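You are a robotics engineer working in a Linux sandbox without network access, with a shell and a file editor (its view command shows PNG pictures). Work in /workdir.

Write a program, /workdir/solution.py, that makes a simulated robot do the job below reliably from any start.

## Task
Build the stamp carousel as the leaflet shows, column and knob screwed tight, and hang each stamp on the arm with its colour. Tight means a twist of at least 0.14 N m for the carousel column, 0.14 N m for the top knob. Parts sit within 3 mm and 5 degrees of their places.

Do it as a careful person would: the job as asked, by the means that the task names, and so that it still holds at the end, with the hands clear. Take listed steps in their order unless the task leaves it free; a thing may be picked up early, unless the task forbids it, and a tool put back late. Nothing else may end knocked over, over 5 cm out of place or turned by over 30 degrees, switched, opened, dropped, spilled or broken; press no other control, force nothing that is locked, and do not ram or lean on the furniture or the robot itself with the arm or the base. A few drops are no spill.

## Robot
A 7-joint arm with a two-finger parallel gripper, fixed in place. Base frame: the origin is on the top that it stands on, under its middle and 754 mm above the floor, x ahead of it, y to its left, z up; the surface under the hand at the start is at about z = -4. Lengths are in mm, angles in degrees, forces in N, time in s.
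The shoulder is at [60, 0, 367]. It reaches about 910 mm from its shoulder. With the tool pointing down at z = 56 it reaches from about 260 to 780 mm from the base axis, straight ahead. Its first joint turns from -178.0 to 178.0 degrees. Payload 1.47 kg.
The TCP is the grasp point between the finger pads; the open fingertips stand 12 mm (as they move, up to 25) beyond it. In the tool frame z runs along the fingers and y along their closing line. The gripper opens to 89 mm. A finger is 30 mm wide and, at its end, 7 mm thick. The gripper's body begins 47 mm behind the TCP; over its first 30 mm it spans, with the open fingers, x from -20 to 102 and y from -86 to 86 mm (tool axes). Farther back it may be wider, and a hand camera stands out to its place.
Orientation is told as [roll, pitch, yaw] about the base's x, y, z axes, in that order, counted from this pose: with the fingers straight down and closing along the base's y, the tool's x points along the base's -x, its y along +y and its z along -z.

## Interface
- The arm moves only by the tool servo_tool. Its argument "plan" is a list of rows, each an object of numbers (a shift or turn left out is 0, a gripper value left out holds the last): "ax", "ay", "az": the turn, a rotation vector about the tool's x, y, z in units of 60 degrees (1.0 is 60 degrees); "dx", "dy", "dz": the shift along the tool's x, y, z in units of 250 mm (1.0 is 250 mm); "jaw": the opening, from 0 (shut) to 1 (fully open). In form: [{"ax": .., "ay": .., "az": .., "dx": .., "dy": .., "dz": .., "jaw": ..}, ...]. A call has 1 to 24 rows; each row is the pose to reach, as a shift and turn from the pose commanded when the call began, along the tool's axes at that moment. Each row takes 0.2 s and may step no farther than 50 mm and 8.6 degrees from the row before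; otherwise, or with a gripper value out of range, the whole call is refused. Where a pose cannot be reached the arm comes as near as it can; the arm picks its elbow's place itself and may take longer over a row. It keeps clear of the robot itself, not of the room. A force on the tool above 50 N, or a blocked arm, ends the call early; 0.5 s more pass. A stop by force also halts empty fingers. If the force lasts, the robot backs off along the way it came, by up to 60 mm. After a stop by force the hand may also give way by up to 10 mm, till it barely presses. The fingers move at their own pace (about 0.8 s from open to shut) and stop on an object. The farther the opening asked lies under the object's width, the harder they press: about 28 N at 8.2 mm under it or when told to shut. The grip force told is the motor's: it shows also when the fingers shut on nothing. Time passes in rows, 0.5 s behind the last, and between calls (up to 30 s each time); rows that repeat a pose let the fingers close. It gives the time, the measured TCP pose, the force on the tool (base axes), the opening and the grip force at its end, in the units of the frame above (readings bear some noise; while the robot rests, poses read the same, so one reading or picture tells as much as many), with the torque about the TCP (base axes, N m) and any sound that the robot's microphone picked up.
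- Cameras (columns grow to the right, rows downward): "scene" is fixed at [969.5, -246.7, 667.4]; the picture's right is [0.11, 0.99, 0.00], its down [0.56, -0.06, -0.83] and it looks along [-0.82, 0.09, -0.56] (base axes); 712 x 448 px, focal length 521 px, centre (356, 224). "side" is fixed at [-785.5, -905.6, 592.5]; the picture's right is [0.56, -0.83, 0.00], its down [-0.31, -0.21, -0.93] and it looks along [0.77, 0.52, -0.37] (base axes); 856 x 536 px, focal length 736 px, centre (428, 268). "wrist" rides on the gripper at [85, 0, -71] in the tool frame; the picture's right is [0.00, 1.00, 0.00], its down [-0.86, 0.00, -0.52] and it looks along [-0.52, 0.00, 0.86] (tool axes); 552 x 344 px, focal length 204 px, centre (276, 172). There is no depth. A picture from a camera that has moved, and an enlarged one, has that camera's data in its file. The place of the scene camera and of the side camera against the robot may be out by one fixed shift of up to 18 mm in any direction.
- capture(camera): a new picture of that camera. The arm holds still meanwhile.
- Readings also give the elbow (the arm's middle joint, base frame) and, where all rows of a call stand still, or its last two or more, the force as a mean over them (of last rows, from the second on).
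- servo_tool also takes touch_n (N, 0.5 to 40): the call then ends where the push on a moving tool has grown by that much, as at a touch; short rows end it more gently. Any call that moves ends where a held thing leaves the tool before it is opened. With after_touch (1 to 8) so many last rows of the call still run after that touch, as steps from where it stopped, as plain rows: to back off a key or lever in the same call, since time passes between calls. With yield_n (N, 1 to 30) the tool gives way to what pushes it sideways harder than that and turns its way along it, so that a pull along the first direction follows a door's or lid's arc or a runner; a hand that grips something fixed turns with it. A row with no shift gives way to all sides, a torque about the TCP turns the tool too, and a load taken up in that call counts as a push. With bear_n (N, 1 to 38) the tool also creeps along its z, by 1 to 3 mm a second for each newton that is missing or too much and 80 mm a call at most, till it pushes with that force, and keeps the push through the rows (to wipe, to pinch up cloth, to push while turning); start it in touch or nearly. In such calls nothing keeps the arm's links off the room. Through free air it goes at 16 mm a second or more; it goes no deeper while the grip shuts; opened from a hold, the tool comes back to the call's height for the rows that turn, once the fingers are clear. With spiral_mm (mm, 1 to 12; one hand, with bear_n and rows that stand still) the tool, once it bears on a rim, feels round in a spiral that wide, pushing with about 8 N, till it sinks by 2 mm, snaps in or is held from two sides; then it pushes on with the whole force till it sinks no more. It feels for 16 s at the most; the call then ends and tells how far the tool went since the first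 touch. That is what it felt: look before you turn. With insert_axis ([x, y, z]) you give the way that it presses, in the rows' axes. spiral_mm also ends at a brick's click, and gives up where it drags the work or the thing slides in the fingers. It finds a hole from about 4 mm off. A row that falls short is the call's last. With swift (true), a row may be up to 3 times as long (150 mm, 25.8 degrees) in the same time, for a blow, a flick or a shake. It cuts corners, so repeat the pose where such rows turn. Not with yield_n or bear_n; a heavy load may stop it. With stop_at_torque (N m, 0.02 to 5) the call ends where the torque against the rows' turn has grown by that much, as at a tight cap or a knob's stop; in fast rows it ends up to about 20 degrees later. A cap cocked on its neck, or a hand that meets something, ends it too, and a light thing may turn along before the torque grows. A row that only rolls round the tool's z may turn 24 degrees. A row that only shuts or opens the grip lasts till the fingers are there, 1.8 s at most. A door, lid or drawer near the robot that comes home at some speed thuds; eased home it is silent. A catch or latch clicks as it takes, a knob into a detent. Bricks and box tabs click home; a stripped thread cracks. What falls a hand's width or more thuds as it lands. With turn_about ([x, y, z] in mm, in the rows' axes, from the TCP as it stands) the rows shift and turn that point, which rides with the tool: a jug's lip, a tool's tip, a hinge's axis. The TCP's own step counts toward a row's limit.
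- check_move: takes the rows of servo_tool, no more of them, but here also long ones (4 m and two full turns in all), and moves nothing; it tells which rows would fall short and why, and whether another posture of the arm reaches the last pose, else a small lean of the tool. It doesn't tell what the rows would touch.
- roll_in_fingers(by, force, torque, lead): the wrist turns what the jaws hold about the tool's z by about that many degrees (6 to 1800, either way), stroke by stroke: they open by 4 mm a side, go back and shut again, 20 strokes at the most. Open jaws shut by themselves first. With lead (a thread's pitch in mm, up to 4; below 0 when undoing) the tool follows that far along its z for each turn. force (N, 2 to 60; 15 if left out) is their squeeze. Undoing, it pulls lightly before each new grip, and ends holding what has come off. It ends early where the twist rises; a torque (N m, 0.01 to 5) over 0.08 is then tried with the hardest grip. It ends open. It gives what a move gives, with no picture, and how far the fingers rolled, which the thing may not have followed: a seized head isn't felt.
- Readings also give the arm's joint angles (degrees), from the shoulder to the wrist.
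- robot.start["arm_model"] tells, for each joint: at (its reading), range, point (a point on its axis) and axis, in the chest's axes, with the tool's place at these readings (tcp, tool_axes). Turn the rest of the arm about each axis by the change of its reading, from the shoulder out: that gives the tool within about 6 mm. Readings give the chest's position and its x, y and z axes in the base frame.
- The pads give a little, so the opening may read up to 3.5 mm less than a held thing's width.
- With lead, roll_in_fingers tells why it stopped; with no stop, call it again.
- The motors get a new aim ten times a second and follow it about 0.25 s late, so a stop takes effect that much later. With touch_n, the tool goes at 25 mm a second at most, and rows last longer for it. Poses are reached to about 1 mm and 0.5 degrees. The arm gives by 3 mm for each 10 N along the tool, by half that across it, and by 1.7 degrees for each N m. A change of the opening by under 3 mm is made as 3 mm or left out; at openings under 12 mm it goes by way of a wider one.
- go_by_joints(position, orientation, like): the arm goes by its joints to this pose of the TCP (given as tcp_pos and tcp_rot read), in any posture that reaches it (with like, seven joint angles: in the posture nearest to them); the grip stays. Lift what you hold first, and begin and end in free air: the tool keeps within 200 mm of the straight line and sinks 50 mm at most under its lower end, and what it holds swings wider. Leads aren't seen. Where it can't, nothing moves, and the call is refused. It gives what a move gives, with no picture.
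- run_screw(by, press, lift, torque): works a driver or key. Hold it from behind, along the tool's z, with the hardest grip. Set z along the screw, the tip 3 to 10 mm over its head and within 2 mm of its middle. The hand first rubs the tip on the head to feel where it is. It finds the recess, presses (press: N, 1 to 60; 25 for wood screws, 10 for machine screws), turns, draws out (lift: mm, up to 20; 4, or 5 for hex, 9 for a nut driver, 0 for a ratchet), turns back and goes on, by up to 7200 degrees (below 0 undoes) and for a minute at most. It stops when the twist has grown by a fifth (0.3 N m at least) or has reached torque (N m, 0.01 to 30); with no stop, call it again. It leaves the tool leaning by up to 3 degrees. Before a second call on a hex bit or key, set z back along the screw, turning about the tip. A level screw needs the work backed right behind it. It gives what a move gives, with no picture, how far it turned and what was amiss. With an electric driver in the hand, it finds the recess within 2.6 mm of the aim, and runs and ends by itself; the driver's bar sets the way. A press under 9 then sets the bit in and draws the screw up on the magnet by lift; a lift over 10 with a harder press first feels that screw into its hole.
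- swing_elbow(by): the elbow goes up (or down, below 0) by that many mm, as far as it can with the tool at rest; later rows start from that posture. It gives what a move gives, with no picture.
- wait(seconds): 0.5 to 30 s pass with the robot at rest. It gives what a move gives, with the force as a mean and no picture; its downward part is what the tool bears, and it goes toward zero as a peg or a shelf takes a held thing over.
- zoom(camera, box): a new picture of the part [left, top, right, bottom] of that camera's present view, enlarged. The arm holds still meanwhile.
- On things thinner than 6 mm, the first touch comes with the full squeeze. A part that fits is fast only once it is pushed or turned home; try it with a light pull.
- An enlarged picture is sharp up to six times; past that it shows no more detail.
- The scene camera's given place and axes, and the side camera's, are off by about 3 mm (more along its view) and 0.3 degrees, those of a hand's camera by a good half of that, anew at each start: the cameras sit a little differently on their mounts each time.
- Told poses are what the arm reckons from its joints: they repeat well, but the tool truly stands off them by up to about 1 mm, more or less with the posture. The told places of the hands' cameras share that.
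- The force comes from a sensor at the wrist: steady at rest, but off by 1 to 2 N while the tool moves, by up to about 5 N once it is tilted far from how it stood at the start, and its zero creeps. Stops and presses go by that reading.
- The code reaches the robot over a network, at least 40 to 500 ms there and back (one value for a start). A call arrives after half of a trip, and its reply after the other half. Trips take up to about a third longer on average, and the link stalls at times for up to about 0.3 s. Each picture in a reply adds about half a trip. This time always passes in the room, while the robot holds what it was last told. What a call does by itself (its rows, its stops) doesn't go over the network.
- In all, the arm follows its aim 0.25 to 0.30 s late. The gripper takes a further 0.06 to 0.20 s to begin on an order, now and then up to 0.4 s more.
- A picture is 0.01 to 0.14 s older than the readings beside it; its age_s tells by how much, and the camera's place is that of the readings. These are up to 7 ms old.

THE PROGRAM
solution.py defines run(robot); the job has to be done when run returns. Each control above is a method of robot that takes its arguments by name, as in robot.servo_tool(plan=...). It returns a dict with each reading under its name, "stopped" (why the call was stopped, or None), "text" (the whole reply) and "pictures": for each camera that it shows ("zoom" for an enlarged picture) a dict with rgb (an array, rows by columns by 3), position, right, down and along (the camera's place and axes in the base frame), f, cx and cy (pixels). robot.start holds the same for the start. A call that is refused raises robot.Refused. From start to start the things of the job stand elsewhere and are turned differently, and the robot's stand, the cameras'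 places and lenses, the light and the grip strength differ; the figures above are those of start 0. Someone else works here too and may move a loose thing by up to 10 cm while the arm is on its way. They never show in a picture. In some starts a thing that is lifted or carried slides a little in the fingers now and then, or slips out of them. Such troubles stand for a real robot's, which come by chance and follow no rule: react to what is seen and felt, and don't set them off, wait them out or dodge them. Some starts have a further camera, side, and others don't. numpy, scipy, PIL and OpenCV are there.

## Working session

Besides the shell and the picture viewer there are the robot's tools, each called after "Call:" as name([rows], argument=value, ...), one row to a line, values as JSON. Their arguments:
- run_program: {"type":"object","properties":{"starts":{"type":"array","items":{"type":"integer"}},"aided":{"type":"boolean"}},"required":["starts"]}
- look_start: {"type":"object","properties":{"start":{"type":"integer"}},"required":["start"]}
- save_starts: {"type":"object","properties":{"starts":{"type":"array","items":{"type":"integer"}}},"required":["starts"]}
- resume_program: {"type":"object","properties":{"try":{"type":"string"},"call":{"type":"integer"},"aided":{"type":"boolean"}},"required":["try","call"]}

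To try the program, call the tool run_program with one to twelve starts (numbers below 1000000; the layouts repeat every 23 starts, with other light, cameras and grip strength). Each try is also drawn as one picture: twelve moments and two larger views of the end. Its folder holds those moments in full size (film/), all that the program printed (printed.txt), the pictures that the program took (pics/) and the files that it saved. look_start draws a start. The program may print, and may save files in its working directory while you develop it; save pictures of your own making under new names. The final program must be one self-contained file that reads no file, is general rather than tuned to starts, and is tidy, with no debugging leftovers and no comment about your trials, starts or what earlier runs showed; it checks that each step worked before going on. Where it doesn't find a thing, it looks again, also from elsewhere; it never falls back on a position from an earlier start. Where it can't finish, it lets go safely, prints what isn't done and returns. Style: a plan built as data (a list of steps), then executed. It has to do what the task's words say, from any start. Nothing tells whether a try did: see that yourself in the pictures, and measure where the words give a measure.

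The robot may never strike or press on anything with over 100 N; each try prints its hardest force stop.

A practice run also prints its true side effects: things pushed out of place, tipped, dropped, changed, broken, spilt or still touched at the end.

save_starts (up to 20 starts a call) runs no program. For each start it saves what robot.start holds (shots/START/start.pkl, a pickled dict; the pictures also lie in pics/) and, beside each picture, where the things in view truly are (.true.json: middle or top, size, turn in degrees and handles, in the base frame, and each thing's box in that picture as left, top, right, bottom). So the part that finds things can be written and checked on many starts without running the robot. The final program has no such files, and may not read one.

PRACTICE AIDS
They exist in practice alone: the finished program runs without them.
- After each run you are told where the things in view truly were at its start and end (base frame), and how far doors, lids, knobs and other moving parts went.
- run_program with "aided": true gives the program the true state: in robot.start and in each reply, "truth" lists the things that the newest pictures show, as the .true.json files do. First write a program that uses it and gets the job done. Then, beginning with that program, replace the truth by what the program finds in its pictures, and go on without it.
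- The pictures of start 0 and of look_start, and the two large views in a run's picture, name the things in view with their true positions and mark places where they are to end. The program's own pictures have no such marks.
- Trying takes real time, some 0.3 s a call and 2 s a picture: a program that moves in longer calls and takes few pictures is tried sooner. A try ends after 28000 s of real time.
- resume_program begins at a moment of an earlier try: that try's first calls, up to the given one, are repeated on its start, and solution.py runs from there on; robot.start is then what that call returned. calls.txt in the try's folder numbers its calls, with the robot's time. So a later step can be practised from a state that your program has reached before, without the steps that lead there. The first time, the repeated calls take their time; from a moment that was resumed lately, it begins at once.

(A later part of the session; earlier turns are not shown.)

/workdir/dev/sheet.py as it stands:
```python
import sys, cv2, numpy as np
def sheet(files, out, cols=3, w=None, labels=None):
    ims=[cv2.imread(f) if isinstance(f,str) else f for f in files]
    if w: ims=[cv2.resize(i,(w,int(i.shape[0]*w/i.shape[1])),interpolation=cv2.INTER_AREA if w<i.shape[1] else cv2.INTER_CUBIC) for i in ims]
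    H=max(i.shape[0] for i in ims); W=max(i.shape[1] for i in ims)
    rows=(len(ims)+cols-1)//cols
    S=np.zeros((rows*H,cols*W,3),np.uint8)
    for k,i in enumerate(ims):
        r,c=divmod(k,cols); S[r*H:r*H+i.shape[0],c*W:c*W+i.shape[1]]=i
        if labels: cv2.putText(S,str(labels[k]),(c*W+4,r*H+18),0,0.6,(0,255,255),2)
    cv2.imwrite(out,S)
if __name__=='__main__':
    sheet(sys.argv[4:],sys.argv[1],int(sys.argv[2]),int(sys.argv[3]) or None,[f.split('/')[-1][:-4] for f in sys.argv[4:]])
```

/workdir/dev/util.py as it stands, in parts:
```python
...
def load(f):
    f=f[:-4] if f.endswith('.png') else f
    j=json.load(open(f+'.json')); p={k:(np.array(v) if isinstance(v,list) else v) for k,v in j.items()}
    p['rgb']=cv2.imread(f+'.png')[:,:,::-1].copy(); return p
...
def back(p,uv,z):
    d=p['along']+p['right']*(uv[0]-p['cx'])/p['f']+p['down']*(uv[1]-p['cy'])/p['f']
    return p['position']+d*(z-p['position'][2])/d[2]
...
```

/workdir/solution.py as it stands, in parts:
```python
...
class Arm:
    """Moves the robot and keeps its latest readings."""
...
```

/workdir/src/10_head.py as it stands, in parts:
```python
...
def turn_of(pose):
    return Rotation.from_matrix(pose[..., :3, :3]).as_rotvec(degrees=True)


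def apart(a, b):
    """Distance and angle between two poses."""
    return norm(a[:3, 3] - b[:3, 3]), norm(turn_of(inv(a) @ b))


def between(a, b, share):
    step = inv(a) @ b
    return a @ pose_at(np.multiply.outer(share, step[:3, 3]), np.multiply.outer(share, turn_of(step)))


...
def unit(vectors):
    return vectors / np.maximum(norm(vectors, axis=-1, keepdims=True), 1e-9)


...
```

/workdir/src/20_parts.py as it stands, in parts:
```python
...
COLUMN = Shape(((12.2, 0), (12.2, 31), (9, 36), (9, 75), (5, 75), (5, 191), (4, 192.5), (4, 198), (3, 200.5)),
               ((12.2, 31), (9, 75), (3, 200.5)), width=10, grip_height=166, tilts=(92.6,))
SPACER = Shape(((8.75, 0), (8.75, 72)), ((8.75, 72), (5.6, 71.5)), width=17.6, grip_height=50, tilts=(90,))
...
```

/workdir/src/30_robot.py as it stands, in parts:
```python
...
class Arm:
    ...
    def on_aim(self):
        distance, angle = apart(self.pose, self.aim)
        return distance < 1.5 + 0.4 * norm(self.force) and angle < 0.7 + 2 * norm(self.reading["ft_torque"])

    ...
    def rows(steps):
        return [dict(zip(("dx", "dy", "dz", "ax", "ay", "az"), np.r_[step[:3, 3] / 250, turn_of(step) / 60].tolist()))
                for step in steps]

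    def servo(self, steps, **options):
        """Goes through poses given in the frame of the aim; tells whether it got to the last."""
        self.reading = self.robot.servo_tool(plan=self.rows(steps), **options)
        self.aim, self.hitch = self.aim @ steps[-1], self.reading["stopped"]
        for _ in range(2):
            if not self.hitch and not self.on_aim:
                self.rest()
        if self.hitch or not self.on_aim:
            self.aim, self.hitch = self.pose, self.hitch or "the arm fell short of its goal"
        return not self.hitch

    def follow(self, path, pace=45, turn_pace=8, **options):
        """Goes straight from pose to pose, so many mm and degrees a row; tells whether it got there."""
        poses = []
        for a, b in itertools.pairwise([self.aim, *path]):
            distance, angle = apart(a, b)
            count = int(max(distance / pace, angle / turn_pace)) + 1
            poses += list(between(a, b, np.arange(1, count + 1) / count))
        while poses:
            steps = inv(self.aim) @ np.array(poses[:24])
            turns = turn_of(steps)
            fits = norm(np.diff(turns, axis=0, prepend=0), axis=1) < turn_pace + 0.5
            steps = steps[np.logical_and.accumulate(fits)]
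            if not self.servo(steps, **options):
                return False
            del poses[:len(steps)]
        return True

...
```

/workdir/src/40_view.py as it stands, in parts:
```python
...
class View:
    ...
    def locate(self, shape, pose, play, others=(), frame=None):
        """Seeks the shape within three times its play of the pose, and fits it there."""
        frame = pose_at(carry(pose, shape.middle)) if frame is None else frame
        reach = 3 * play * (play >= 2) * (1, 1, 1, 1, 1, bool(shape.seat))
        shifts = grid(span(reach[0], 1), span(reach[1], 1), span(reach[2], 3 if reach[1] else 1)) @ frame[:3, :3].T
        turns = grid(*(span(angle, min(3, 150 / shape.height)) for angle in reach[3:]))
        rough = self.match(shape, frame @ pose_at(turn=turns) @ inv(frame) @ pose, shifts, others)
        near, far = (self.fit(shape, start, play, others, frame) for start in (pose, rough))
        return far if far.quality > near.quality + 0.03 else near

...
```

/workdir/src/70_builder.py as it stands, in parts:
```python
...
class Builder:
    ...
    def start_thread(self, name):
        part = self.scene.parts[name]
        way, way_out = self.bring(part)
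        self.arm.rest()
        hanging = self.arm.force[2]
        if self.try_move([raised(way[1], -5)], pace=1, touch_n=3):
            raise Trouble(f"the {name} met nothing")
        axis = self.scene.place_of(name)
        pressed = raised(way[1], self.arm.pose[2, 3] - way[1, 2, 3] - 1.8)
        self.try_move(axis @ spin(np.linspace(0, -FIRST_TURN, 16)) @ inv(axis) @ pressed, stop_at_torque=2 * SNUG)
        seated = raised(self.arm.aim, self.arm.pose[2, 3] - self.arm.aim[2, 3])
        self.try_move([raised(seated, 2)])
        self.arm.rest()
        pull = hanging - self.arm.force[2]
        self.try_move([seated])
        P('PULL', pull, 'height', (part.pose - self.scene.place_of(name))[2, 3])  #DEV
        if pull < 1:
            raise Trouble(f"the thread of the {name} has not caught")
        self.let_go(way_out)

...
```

View /workdir/dev/a.png

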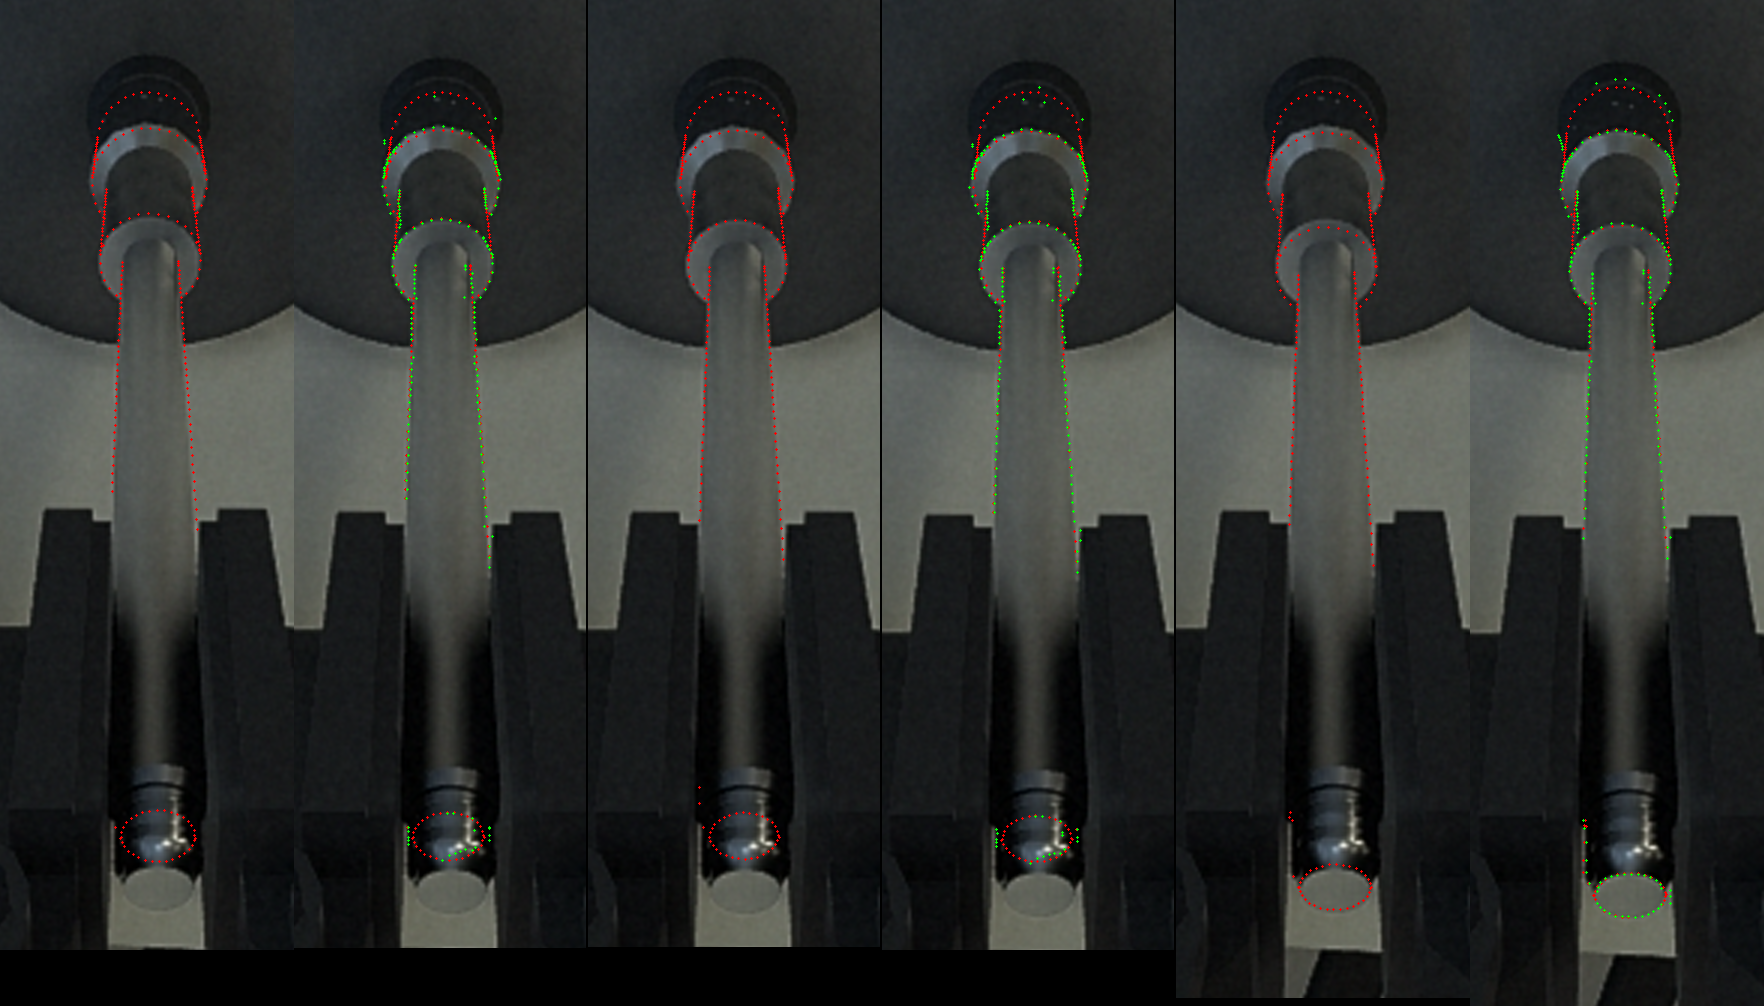

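```bash
cd /workdir && sed -i 's/((12.2, 31), (9, 75), (3, 200.5))/((12.2, 31), (9, 36), (9, 75), (5, 191), (3, 200.5))/' src/20_parts.py && sed -i 's/near.quality + 0.03/near.quality + 0.05/' src/40_view.py && sed -i 's/if pull < 1:/if pull < 2:/' src/70_builder.py && ./mk
```

```text
(no output)
```

Call:
run_program(starts=[6])

```text
start 6: the program ran to its end; ended at 131 s after 99 calls; force stops 0; side effects: none; picture: runs/016_start6/film.png
truly, at the start (base frame, mm): carousel foot middle [293.0, -125.0, 5.0], turned -57.0 degrees; spacer tube middle [232.0, 268.0, 39.0], turned -86.0 degrees; round stamp middle [451.0, -172.0, 25.0], turned 117.0 degrees; round stamp middle [236.0, -414.0, 25.0], turned -163.0 degrees; round stamp middle [345.0, -392.0, 25.0], turned -137.0 degrees; round stamp middle [302.0, -295.0, 25.0], turned -164.0 degrees; large wheel middle [251.0, 100.0, 2.0], turned -56.0 degrees; round stamp middle [217.0, -321.0, 25.0], turned -17.0 degrees; round stamp middle [377.0, -553.0, 25.0], turned -102.0 degrees; round stamp middle [376.0, -487.0, 25.0], turned 55.0 degrees; round stamp middle [487.0, -538.0, 25.0], turned -53.0 degrees; small wheel middle [454.0, -329.0, 2.0], turned -35.0 degrees; carousel column middle [172.0, 264.0, 104.0], turned -86.0 degrees; top knob middle [295.0, 360.0, 2.0], turned 116.0 degrees; leaflet middle [477.0, 194.0, 124.0], turned -79.0 degrees; peg board middle [232.0, 268.0, 7.0], turned -86.0 degrees
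truly, at the end (base frame, mm): carousel foot middle [293.0, -126.0, 5.0], turned -57.0 degrees; spacer tube middle [231.0, 267.0, 39.0], turned -86.0 degrees; round stamp middle [451.0, -172.0, 25.0], turned 117.0 degrees; round stamp middle [236.0, -414.0, 25.0], turned -163.0 degrees; round stamp middle [345.0, -392.0, 25.0], turned -137.0 degrees; round stamp middle [302.0, -295.0, 25.0], turned -164.0 degrees; large wheel middle [251.0, 100.0, 2.0], turned -56.0 degrees; round stamp middle [217.0, -321.0, 25.0], turned -17.0 degrees; round stamp middle [377.0, -553.0, 25.0], turned -102.0 degrees; round stamp middle [376.0, -487.0, 25.0], turned 55.0 degrees; round stamp middle [487.0, -538.0, 25.0], turned -53.0 degrees; small wheel middle [454.0, -329.0, 2.0], turned -35.0 degrees; carousel column middle [293.0, -126.0, 116.0], turned 129.0 degrees; top knob middle [295.0, 360.0, 2.0], turned 116.0 degrees
truly, parts that move: neighbouring cable flap turns from 0 (shut) to 105 (open) degrees: 92.1 at the start, 92.1 to 92.1 on the way, 92.1 at the end
start_thread ['column'] the arm fell short of its goal
tighten ['column'] the arm would fall short on its route
tighten ['column'] the arm would fall short on its route
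tighten ['column'] the arm would fall short on its route
```

```bash
cd /workdir && ./lg 016_start6 'STEP start' 62 330 | grep -v "fit.*\(stamp\|wheel\|knob\|spacer\)"; python - <<'E'
import sys; sys.path.insert(0,'dev')
from v import *
for n,a,p,f in pickle.load(open('runs/016_start6/err.pkl','rb'))[:24]: print(n,(p-a)[:3,3],turn_of(p@inv(a)))
E
```

```text
 48 STEP start_thread ['column']
 49 route column cost 1.1 lean -0 [67. -17. -0. 107. 0. 91. 7.]
 53 #42 go_by t 52.3 [204.6,351.0,496.9] F [0.1,0.3,-0.3] Tz 0.0 gap 88.8 [69,-18,-1,107,0,91,8] 
 53 fit #43 column q 0.77 [168.45 265.13 1.98] tilt 0.2 yaw -0.0
 56 #47 servo t 56.5 [204.7,350.9,496.8] F [0.02,0.28,-0.32] Tz 0.0 gap 24.4 [69,-18,-1,107,0,91,8] 
 58 #49 servo t 59.0 [169.6,265.2,254.5] F [0.1,0.4,0.0] Tz 0.0 gap 24.0 [66,-31,2,158,1,54,7] 
 58 fit #50 column q 0.85 [169.97 264.24 2.13] tilt 0.3 yaw -0.1
 60 #51 servo t 62.9 [171.1,263.3,193.6] F [-0.1,0.7,0.2] Tz 0.01 gap 24.0 [65,-23,2,164,1,40,6] {'touch_n': 6} 
 61 #52 servo t 64.3 [171.2,263.2,193.6] F [0.03,0.51,0.18] Tz 0.01 gap 9.6 [65,-23,2,164,2,40,6] 
 62 #53 servo t 66.4 [171.3,263.5,253.7] F [-0.1,0.2,-1.3] Tz 0.01 gap 9.6 [66,-32,0,158,1,54,6] 
 65 #54 servo t 69.1 [205.6,351.2,497.7] F [-0.1,0.3,-1.5] Tz 0.02 gap 9.6 [65,-17,2,106,1,91,7] 
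 67 #55 go_by t 72.0 [395.9,-176.9,496.9] F [-0.1,0.3,-0.9] Tz 0.0 gap 9.6 [10,-21,-29,107,-10,92,-33] 
 71 #60 servo t 75.7 [295.5,-125.4,219.6] F [-0.2,0.2,-1.4] Tz 0.0 gap 9.6 [0,-37,-31,164,-24,51,-25] 
 72 fit #61 column q 0.77 [297.61 -124.5 27.83] tilt 0.5 yaw -0.1
 72 HOLD column move at grip (tool) [1. 0.01 0.83] turn [0.21 0.37 0.01] q 0.77
 73 fit #62 foot q 1.00 [292.6 -124.26 -8.35] tilt 0.1 yaw 0.0
 74 #63 servo t 78.5 [291.1,-126.4,220.7] F [0.1,0.4,-1.2] Tz 0.01 gap 9.6 [0,-38,-31,165,-24,52,-25] 
 75 #64 wait t 79.7 [291.1,-126.3,220.7] F [0.08,0.39,-1.28] Tz 0.02 gap 9.6 [0,-38,-31,165,-24,52,-25] 
 76 #65 wait t 80.9 [291.1,-126.3,220.7] F [0.08,0.37,-1.29] Tz 0.02 gap 9.6 [0,-38,-31,165,-24,52,-25] 
 76 TROUBLE the arm fell short of its goal
 76 STEP start_thread ['column']
 78 #66 servo t 84.4 [396.2,-177.2,497.1] F [-0.1,0.0,-1.0] Tz 0.0 gap 9.6 [8,-20,-28,106,-10,92,-34] 
 79 #67 go_by t 85.4 [394.1,-178.6,498.2] F [0.1,0.3,-1.3] Tz 0.0 gap 9.6 [8,-20,-28,106,-10,92,-34] 
 85 #73 servo t 90.8 [291.9,-125.5,220.2] F [-0.2,0.3,-1.1] Tz 0.0 gap 9.6 [0,-38,-31,165,-24,52,-24] 
 86 fit #74 column q 0.84 [292.09 -126.01 28.59] tilt 0.1 yaw -0.1
 86 HOLD column move at grip (tool) [-0.34 -0.03 0.29] turn [-0.03 0.16 0.06] q 0.84
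 87 fit #75 foot q 1.00 [292.58 -124.69 -8.55] tilt 0.1 yaw 0.0
 89 #76 servo t 93.7 [291.7,-125.3,220.5] F [-0.2,0.2,-1.0] Tz -0.01 gap 9.6 [0,-38,-31,165,-24,52,-24] 
 90 #77 wait t 94.9 [291.8,-125.4,220.6] F [-0.09,0.15,-1.05] Tz 0.0 gap 9.6 [0,-38,-31,165,-24,52,-24] 
 93 #78 servo t 98.8 [291.8,-125.0,206.1] F [0.7,0.1,-2.9] Tz 0.0 gap 9.6 [0,-35,-32,166,-25,48,-25] {'touch_n': 3} STOP row 16: touch
 97 #79 servo t 103.1 [293.0,-124.4,205.9] F [-1.4,1.1,3.2] Tz 0.03 gap 9.6 [-19,-31,-11,166,-8,45,63] {'stop_at_torque': 0.14} 
 98 #80 servo t 104.1 [292.4,-124.3,205.9] F [2.9,-0.8,-7.5] Tz 0.03 gap 9.6 [-19,-31,-11,167,-8,45,62] 
 99 #81 wait t 105.3 [292.4,-124.1,205.9] F [2.7,-1.35,-7.46] Tz 0.01 gap 9.6 [-19,-31,-11,167,-8,45,63] 
 99 #82 servo t 106.2 [292.9,-124.5,205.8] F [-0.5,0.6,-2.7] Tz -0.02 gap 9.6 [-19,-31,-11,166,-8,45,62] 
 99 PULL 6.41 height 2.262908260423421
 100 #83 servo t 107.3 [293.0,-124.6,205.9] F [-0.21,0.34,-0.54] Tz 0.0 gap 24.0 [-19,-31,-11,166,-8,45,62] 
 101 #84 servo t 108.9 [292.6,-124.3,271.6] F [0.1,0.2,0.1] Tz 0.0 gap 24.0 [-18,-40,-10,160,-7,60,63] 
 101 STEP tighten ['column']
 101 route column cost 1.2 lean -0 [7. -22. -28. 113. -10. 86. -93.]
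 102 #85 servo t 111.5 [396.3,-177.6,498.4] F [0.1,0.3,0.0] Tz 0.0 gap 24.0 [-16,-17,-9,106,-2,92,60] 
 102 #86 wait t 112.6 [395.8,-177.4,498.5] F [0.11,0.22,0.11] Tz 0.01 gap 24.0 [-16,-17,-9,106,-3,91,60] 
 103 #87 servo t 114.2 [395.8,-177.4,498.4] F [0.01,0.14,0.27] Tz 0.0 gap 88.8 [-16,-17,-9,106,-3,91,60] 
 105 #88 go_by t 118.1 [395.1,-179.1,462.4] F [-0.1,0.4,-0.2] Tz 0.0 gap 88.8 [7,-22,-28,114,-10,86,-93] 
 105 #89 servo t 119.6 [395.1,-179.2,462.3] F [-0.12,0.33,-0.03] Tz 0.01 gap 24.0 [7,-22,-28,114,-10,86,-93] 
 106 #90 check would fall short: row 10,11,12 (row 10: joint 2,7 at its end (1 is at the shoulder); short by 1.0 mm and 25.0 degrees; another posture of the arm reaches the last pose)
 106 TROUBLE the arm would fall short on its route
 106 STEP tighten ['column']
 107 route column cost 1.2 lean -0 [7. -22. -28. 113. -10. 86. -93.]
 108 #91 servo t 121.9 [395.1,-179.2,462.2] F [-0.12,0.32,-0.04] Tz 0.01 gap 88.8 [7,-22,-28,114,-10,86,-93] 
 108 #92 go_by t 122.8 [395.1,-179.2,462.2] F [-0.1,0.4,-0.1] Tz 0.01 gap 88.8 [7,-22,-28,114,-10,86,-93] 
 109 #93 servo t 124.3 [395.1,-179.2,462.1] F [-0.11,0.34,-0.05] Tz 0.0 gap 23.6 [7,-22,-28,114,-10,86,-93] 
 110 #94 check would fall short: row 10,11,12 (row 10: joint 2,7 at its end (1 is at the shoulder); short by 1.0 mm and 25.0 degrees; another posture of the arm reaches the last pose)
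2 [-0.4  0.4  0. ] [ 0.1 -0.1  0.1]
-3 [-0.08 -0.59 -0.42] [ 0.22 -0.27 -0.15]
-4 [-0.34  0.15 -0.09] [ 0.03  0.1  -0.08]
-5 [-0.2  -0.01  0.2 ] [-0.  -0.  -0.1]
-16 [-1.15 -0.33  0.1 ] [ 0.  -0.  -0.1]
-27 [-0.24  1.    0.1 ] [-0.27 -0.06  0.13]
-30 [-0.4 -1.   0.3] [-0.19 -0.1  -0.17]
-33 [-0.84 -0.6   0.  ] [ 0.13 -0.03  0.23]
-38 [ 1.35 -0.37  0.2 ] [-0.13 -0.05 -0.03]
-42 [-0.4   0.19 -0.38] [ 0.11 -0.1   0.  ]
49 [-0.16 -0.74  0.22] [-0.37  0.06 -0.1 ]
51 [ 0.21 -0.84  0.51] [-0.46 -0.03 -0.14]
53 [ 0.17 -0.51  0.61] [-0.13  0.36 -0.04]
54 [0.6  0.39 0.42] [-0.15  0.05  0.  ]
-55 [ 0.44  1.32 -0.38] [ 0.12 -0.07  0.1 ]
60 [-0.38 -0.1   0.82] [ 0.12 -0.07 -0.1 ]
65 [0. 0. 0.] [-0. -0.  0.]
66 [ 0.74  1.02 -0.18] [-0.34  0.12  0.1 ]
-67 [-0.52  0.26 -0.25] [ 0.06 -0.16 -0.01]
73 [ 0.13 -1.13  0.25] [ 0.01  0.03 -0.11]
76 [-0.47 -0.57  0.46] [ 0.02 -0.13 -0.07]
78 [0. 0. 0.] [0. 0. 0.]
79 [ 0.39 -0.13  1.6 ] [-0.15  0.2  -0.17]
80 [-0.21 -0.03 -2.  ] [-0.23 -0.01  0.03]
```

```bash
cd /workdir && python - <<'E'
p='src/30_robot.py'; s=open(p).read()
s=s.replace('''        return [dict(zip(("dx", "dy", "dz", "ax", "ay", "az"), np.r_[step[:3, 3] / 250, turn_of(step) / 60].tolist()))
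                for step in steps]
''','''        rows = np.c_[steps[:, :3, 3] / 250, unwound_turns(steps) / 60].tolist()
        return [dict(zip(("dx", "dy", "dz", "ax", "ay", "az"), row)) for row in rows]
''')
s=s.replace('''            turns = turn_of(steps)
            fits = norm(np.diff(turns, axis=0, prepend=0), axis=1) < turn_pace + 0.5
''','''            fits = norm(np.diff(unwound_turns(steps), axis=0, prepend=0), axis=1) < turn_pace + 0.5
''')
s=s.replace("distance < 1.5 + 0.4 * norm(self.force) and angle < 0.7 + 2","distance < 2.5 + 0.4 * norm(self.force) and angle < 1.5 + 2")
s=s.replace('''or "the arm fell short of its goal"
''','''or "the arm fell short of its goal"
        elif norm(self.force) < 2:
            self.aim = between(self.aim, self.pose, 0.35)
''')
open(p,'w').write(s)
p='src/10_head.py'; s=open(p).read()
s=s.replace('''def apart(a, b):''','''def unwound_turns(poses):
    """Rotation vectors of a run of poses that go on past half a turn instead of jumping back."""
    turns = [np.zeros(3)]
    for turn in turn_of(poses):
        turns.append(min(turn, turn - 360 * unit(turn), key=lambda option: norm(option - turns[-1])))
    return np.array(turns[1:])


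def apart(a, b):''')
open(p,'w').write(s)
E
./mk
```

```text
(no output)
```

Call:
run_program(starts=[6])

```text
start 6: the program ran to its end; ended at 693 s after 378 calls; force stops 0; side effects: none; picture: runs/017_start6/film.png
truly, at the start (base frame, mm): carousel foot middle [293.0, -125.0, 5.0], turned -57.0 degrees; spacer tube middle [232.0, 268.0, 39.0], turned -86.0 degrees; round stamp middle [451.0, -172.0, 25.0], turned 117.0 degrees; round stamp middle [236.0, -414.0, 25.0], turned -163.0 degrees; round stamp middle [345.0, -392.0, 25.0], turned -137.0 degrees; round stamp middle [302.0, -295.0, 25.0], turned -164.0 degrees; large wheel middle [251.0, 100.0, 2.0], turned -56.0 degrees; round stamp middle [217.0, -321.0, 25.0], turned -17.0 degrees; round stamp middle [377.0, -553.0, 25.0], turned -102.0 degrees; round stamp middle [376.0, -487.0, 25.0], turned 55.0 degrees; round stamp middle [487.0, -538.0, 25.0], turned -53.0 degrees; small wheel middle [454.0, -329.0, 2.0], turned -35.0 degrees; carousel column middle [172.0, 264.0, 104.0], turned -86.0 degrees; top knob middle [295.0, 360.0, 2.0], turned 116.0 degrees; leaflet middle [477.0, 194.0, 124.0], turned -79.0 degrees; peg board middle [232.0, 268.0, 7.0], turned -86.0 degrees
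truly, at the end (base frame, mm): carousel foot middle [308.0, -110.0, 5.0], turned -82.0 degrees; spacer tube middle [231.0, 267.0, 39.0], turned -86.0 degrees; round stamp middle [451.0, -172.0, 25.0], turned 117.0 degrees; round stamp middle [236.0, -414.0, 25.0], turned -163.0 degrees; round stamp middle [345.0, -392.0, 25.0], turned -137.0 degrees; round stamp middle [302.0, -295.0, 25.0], turned -164.0 degrees; large wheel middle [251.0, 100.0, 2.0], turned -56.0 degrees; round stamp middle [217.0, -321.0, 25.0], turned -17.0 degrees; round stamp middle [377.0, -553.0, 25.0], turned -102.0 degrees; round stamp middle [376.0, -487.0, 25.0], turned 55.0 degrees; round stamp middle [487.0, -538.0, 25.0], turned -53.0 degrees; small wheel middle [454.0, -329.0, 2.0], turned -35.0 degrees; carousel column middle [308.0, -110.0, 112.0], turned 68.0 degrees; top knob middle [295.0, 360.0, 2.0], turned 116.0 degrees
truly, parts that move: neighbouring cable flap turns from 0 (shut) to 105 (open) degrees: 92.1 at the start, 92.1 to 92.1 on the way, 92.1 at the end
start_thread ['column'] the thread of the column has not caught
tighten ['column'] the column does not get tight
tighten ['column'] the column does not get tight
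tighten ['column'] the fingers shut to 0.0 mm, which is not the width of the column
```

```bash
cd /workdir && ./lg 017_start6 'HOLD' 78 150 | grep -v "fit.*\(stamp\|wheel\|knob\|spacer\)" | sed 's/^ *[0-9]* //; s/servo t [0-9.]* //'
```

```text
HOLD column move at grip (tool) [0.47 -0.05 0.42] turn [0.21 -0.01 -0.05] q 0.83
fit #61 foot q 1.00 [292.8 -124.13 -8.69] tilt 0.1 yaw 0.0
#62 [292.2,-124.9,219.1] F [-0.1,-0.1,-1.2] Tz 0.0 gap 10.0 [1,-38,-32,165,-25,51,-24] 
#63 wait t 87.3 [292.5,-125.1,219.5] F [-0.09,-0.08,-1.25] Tz 0.0 gap 10.0 [1,-38,-32,165,-25,51,-24] 
#64 [291.9,-125.1,205.5] F [0.4,-0.1,-2.5] Tz 0.01 gap 10.0 [1,-36,-33,166,-25,48,-24] {'touch_n': 3} STOP row 16: touch
#65 [292.1,-124.9,205.5] F [-0.8,-0.7,0.0] Tz 0.02 gap 10.0 [1,-36,-33,166,-26,48,-24] {'stop_at_torque': 0.14} STOP row 3: the torqu
#66 [291.4,-124.3,207.0] F [0.3,-0.2,-1.1] Tz 0.0 gap 10.0 [0,-36,-32,166,-26,48,-24] 
#67 wait t 95.2 [291.4,-124.3,207.1] F [0.23,-0.13,-1.05] Tz -0.01 gap 10.0 [0,-36,-32,166,-26,48,-24] 
#68 [291.3,-124.3,205.6] F [0.0,0.2,-1.1] Tz 0.0 gap 10.0 [0,-36,-33,166,-26,48,-24] 
PULL -0.19999999999999996 height 2.8969868777222665
TROUBLE the thread of the column has not caught
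STEP start_thread ['column']
#69 [396.1,-178.7,497.2] F [-0.2,0.3,-1.3] Tz 0.0 gap 10.0 [8,-20,-28,106,-10,92,-34] 
#70 go_by t 99.9 [395.2,-179.4,497.8] F [0.1,0.5,-1.2] Tz 0.01 gap 10.0 [8,-20,-28,106,-10,92,-34] 
#76 [294.7,-125.2,219.6] F [-0.1,0.3,-0.9] Tz 0.02 gap 10.0 [0,-37,-30,165,-24,50,-25] 
fit #77 column q 0.83 [296.45 -125.9 28.48] tilt 0.5 yaw -0.1
HOLD column move at grip (tool) [0.05 -0.02 -0.11] turn [-0.06 0.3 0.01] q 0.83
fit #78 foot q 1.00 [292.61 -124.34 -8.48] tilt 0.1 yaw 0.0
#79 [292.8,-125.6,219.0] F [0.1,0.2,-0.9] Tz 0.0 gap 10.0 [0,-37,-31,165,-24,51,-25] 
#80 wait t 108.6 [293.0,-125.7,219.2] F [0.07,0.27,-0.96] Tz 0.0 gap 10.0 [0,-37,-31,165,-24,51,-25] 
#81 [292.6,-125.1,205.3] F [-1.7,0.2,0.2] Tz 0.0 gap 10.0 [0,-35,-32,166,-24,48,-25] {'touch_n': 3} STOP row 15: touch
#82 [293.1,-124.6,205.3] F [-2.2,-0.1,2.3] Tz 0.03 gap 10.0 [-19,-31,-10,167,-7,44,62] {'stop_at_torque': 0.14} 
#83 [292.8,-124.3,205.3] F [0.9,-2.4,-7.9] Tz 0.0 gap 10.0 [-20,-31,-10,167,-7,44,62] 
#84 wait t 118.8 [292.6,-123.5,205.5] F [0.56,-2.24,-7.99] Tz 0.0 gap 10.0 [-20,-31,-10,167,-7,44,62] 
#85 [293.0,-124.6,205.2] F [-1.0,-0.9,-4.5] Tz 0.02 gap 10.0 [-20,-31,-10,167,-7,44,62] 
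PULL 7.03 height 2.4096129643530197
#86 [292.5,-123.0,205.5] F [-0.21,0.01,-0.36] Tz 0.0 gap 24.0 [-19,-32,-10,167,-7,44,62] 
#87 [291.9,-122.6,270.4] F [-0.1,0.2,0.0] Tz 0.0 gap 24.0 [-18,-40,-9,160,-7,60,63] 
STEP tighten ['column']
route column cost 1.2 lean -0 [7. -22. -28. 113. -10. 86. -93.]
#88 [395.0,-176.2,498.4] F [-0.2,0.3,0.1] Tz 0.01 gap 24.0 [-17,-18,-8,106,-3,91,60] 
#89 [394.9,-176.1,497.9] F [0.0,0.2,0.17] Tz 0.01 gap 88.8 [-17,-18,-8,107,-3,91,60] 
#90 go_by t 131.0 [394.9,-179.2,462.5] F [0.0,0.3,0.0] Tz 0.0 gap 88.8 [7,-22,-28,113,-10,86,-94] 
#91 [395.0,-178.9,462.3] F [0.05,0.29,-0.03] Tz 0.0 gap 24.0 [7,-22,-28,113,-10,86,-94] 
#93 [291.7,-123.6,231.9] F [0.1,0.5,0.1] Tz 0.01 gap 24.0 [-1,-40,-29,164,-23,54,-85] 
fit #94 column q 0.81 [292.56 -125.56 12.84] tilt 0.2 yaw 0.0
#95 [292.6,-125.6,172.2] F [-0.1,0.3,0.3] Tz 0.01 gap 24.0 [0,-27,-34,168,-25,38,-86] {'touch_n': 8} 
#96 [292.7,-125.7,172.3] F [-0.25,0.34,0.22] Tz 0.0 gap 10.0 [0,-27,-34,168,-25,38,-86] 
#97 [292.8,-125.8,172.3] F [-5.3,3.0,12.0] Tz 0.02 gap 10.0 [0,-27,-34,168,-25,38,-86] 
#98 [293.0,-125.1,171.2] F [-3.0,6.8,12.1] Tz 0.03 gap 10.0 [-29,-24,1,169,1,35,71] {'stop_at_torque': 0.07} 
#99 [292.8,-125.1,171.2] F [1.6,3.7,0.0] Tz 0.02 gap 10.0 [-29,-24,1,169,1,35,71] 
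#100 [292.4,-125.9,171.3] F [0.37,1.15,0.19] Tz 0.01 gap 24.0 [-29,-24,1,169,1,35,71] 
#101 [292.5,-125.6,171.7] F [-0.1,0.0,0.2] Tz 0.01 gap 24.0 [0,-27,-34,168,-25,38,-86] 
#102 [292.4,-125.6,171.7] F [0.0,0.1,0.3] Tz 0.01 gap 24.0 [0,-27,-34,168,-25,38,-86] 
#103 [292.6,-125.8,171.4] F [-0.38,0.26,0.21] Tz 0.01 gap 10.0 [0,-27,-34,168,-25,37,-86] 
#104 [292.8,-125.9,171.4] F [-5.2,2.6,12.0] Tz 0.02 gap 10.0 [0,-27,-34,168,-25,37,-86] 
#105 [293.0,-124.8,170.4] F [-1.9,4.9,8.2] Tz 0.03 gap 10.0 [-30,-23,1,169,1,35,70] {'stop_at_torque': 0.07} 
#106 [292.8,-124.8,170.4] F [1.4,3.9,0.0] Tz 0.0 gap 10.0 [-30,-23,1,169,1,35,70] 
#107 [293.2,-126.4,171.5] F [0.27,1.5,-0.53] Tz 0.01 gap 24.0 [-30,-23,1,169,1,35,70] 
#108 [292.4,-126.1,171.0] F [-0.4,0.2,0.0] Tz 0.02 gap 24.0 [1,-27,-35,168,-25,38,-86] 
#109 [292.8,-126.0,171.4] F [0.0,0.2,0.3] Tz 0.0 gap 24.0 [1,-27,-35,168,-25,38,-86] 
#110 [292.6,-125.9,171.2] F [-0.48,0.23,0.52] Tz 0.0 gap 10.0 [1,-27,-35,168,-25,38,-86] 
#111 [292.7,-126.0,171.2] F [-5.7,2.9,12.4] Tz 0.0 gap 10.0 [1,-27,-35,168,-25,38,-86] 
#112 [293.1,-125.3,169.0] F [-3.9,6.6,9.7] Tz 0.03 gap 10.0 [-29,-23,0,169,1,34,71] {'stop_at_torque': 0.07} 
#113 [293.0,-125.3,169.0] F [0.6,4.0,0.0] Tz 0.01 gap 10.0 [-29,-23,0,169,1,34,71] 
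#114 [293.1,-126.8,170.2] F [0.13,1.34,-0.41] Tz 0.01 gap 24.0 [-29,-23,0,169,1,34,71] 
#115 [292.7,-126.2,169.9] F [-0.2,0.4,0.0] Tz 0.02 gap 24.0 [2,-27,-36,168,-26,37,-85] 
#116 [293.0,-126.6,169.9] F [0.0,0.3,0.1] Tz 0.01 gap 24.0 [1,-27,-36,168,-26,37,-85] 
#117 [292.7,-126.5,169.7] F [-0.87,0.37,0.23] Tz 0.01 gap 10.0 [2,-27,-36,168,-26,37,-85] 
#118 [292.7,-126.6,169.7] F [-4.8,2.4,9.0] Tz 0.02 gap 10.0 [2,-27,-36,168,-26,37,-85] 
#119 [293.2,-124.9,168.9] F [-2.5,10.2,9.3] Tz 0.02 gap 10.0 [-28,-23,-1,169,0,34,71] {'stop_at_torque': 0.07} 
#120 [293.0,-124.8,168.9] F [0.5,5.4,-0.1] Tz -0.02 gap 10.0 [-28,-23,0,169,0,34,71] 
#121 [293.1,-124.6,168.8] F [-0.23,0.79,-0.16] Tz 0.0 gap 24.0 [-28,-23,0,169,0,34,71] 
#122 [292.8,-126.4,169.5] F [-0.1,0.2,0.0] Tz -0.01 gap 24.0 [0,-27,-35,168,-26,37,-85] 
#123 [293.3,-126.6,169.8] F [-0.3,0.2,0.0] Tz 0.0 gap 24.0 [1,-26,-35,168,-25,37,-86] 
#124 [292.8,-126.4,169.6] F [-1.12,0.49,0.18] Tz 0.0 gap 10.0 [1,-26,-35,168,-25,37,-86] 
#125 [292.9,-126.5,169.6] F [-6.1,3.4,11.7] Tz 0.01 gap 10.0 [1,-26,-35,168,-25,37,-86] 
#126 [293.2,-125.3,167.6] F [-2.7,5.3,8.7] Tz 0.02 gap 10.0 [-29,-23,0,169,1,34,71] {'stop_at_torque': 0.07} 
#127 [292.9,-125.3,167.6] F [1.7,2.9,0.1] Tz 0.02 gap 10.0 [-29,-23,0,169,1,34,71] 
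#128 [292.9,-126.3,169.1] F [0.4,1.26,-0.54] Tz 0.0 gap 24.0 [-29,-23,1,169,0,34,71] 
#129 [292.8,-126.7,169.0] F [-0.1,0.3,-0.1] Tz 0.01 gap 24.0 [2,-27,-36,168,-26,37,-85] 
#130 [292.8,-126.8,169.1] F [-0.2,0.5,-0.1] Tz 0.01 gap 24.0 [2,-27,-36,168,-26,37,-85] 
#131 [292.6,-126.7,169.0] F [-0.49,0.38,0.09] Tz 0.01 gap 10.0 [2,-27,-36,168,-26,37,-85] 
#132 [292.7,-126.8,169.0] F [-5.7,2.9,11.9] Tz 0.02 gap 10.0 [2,-27,-36,168,-26,37,-85] 
```

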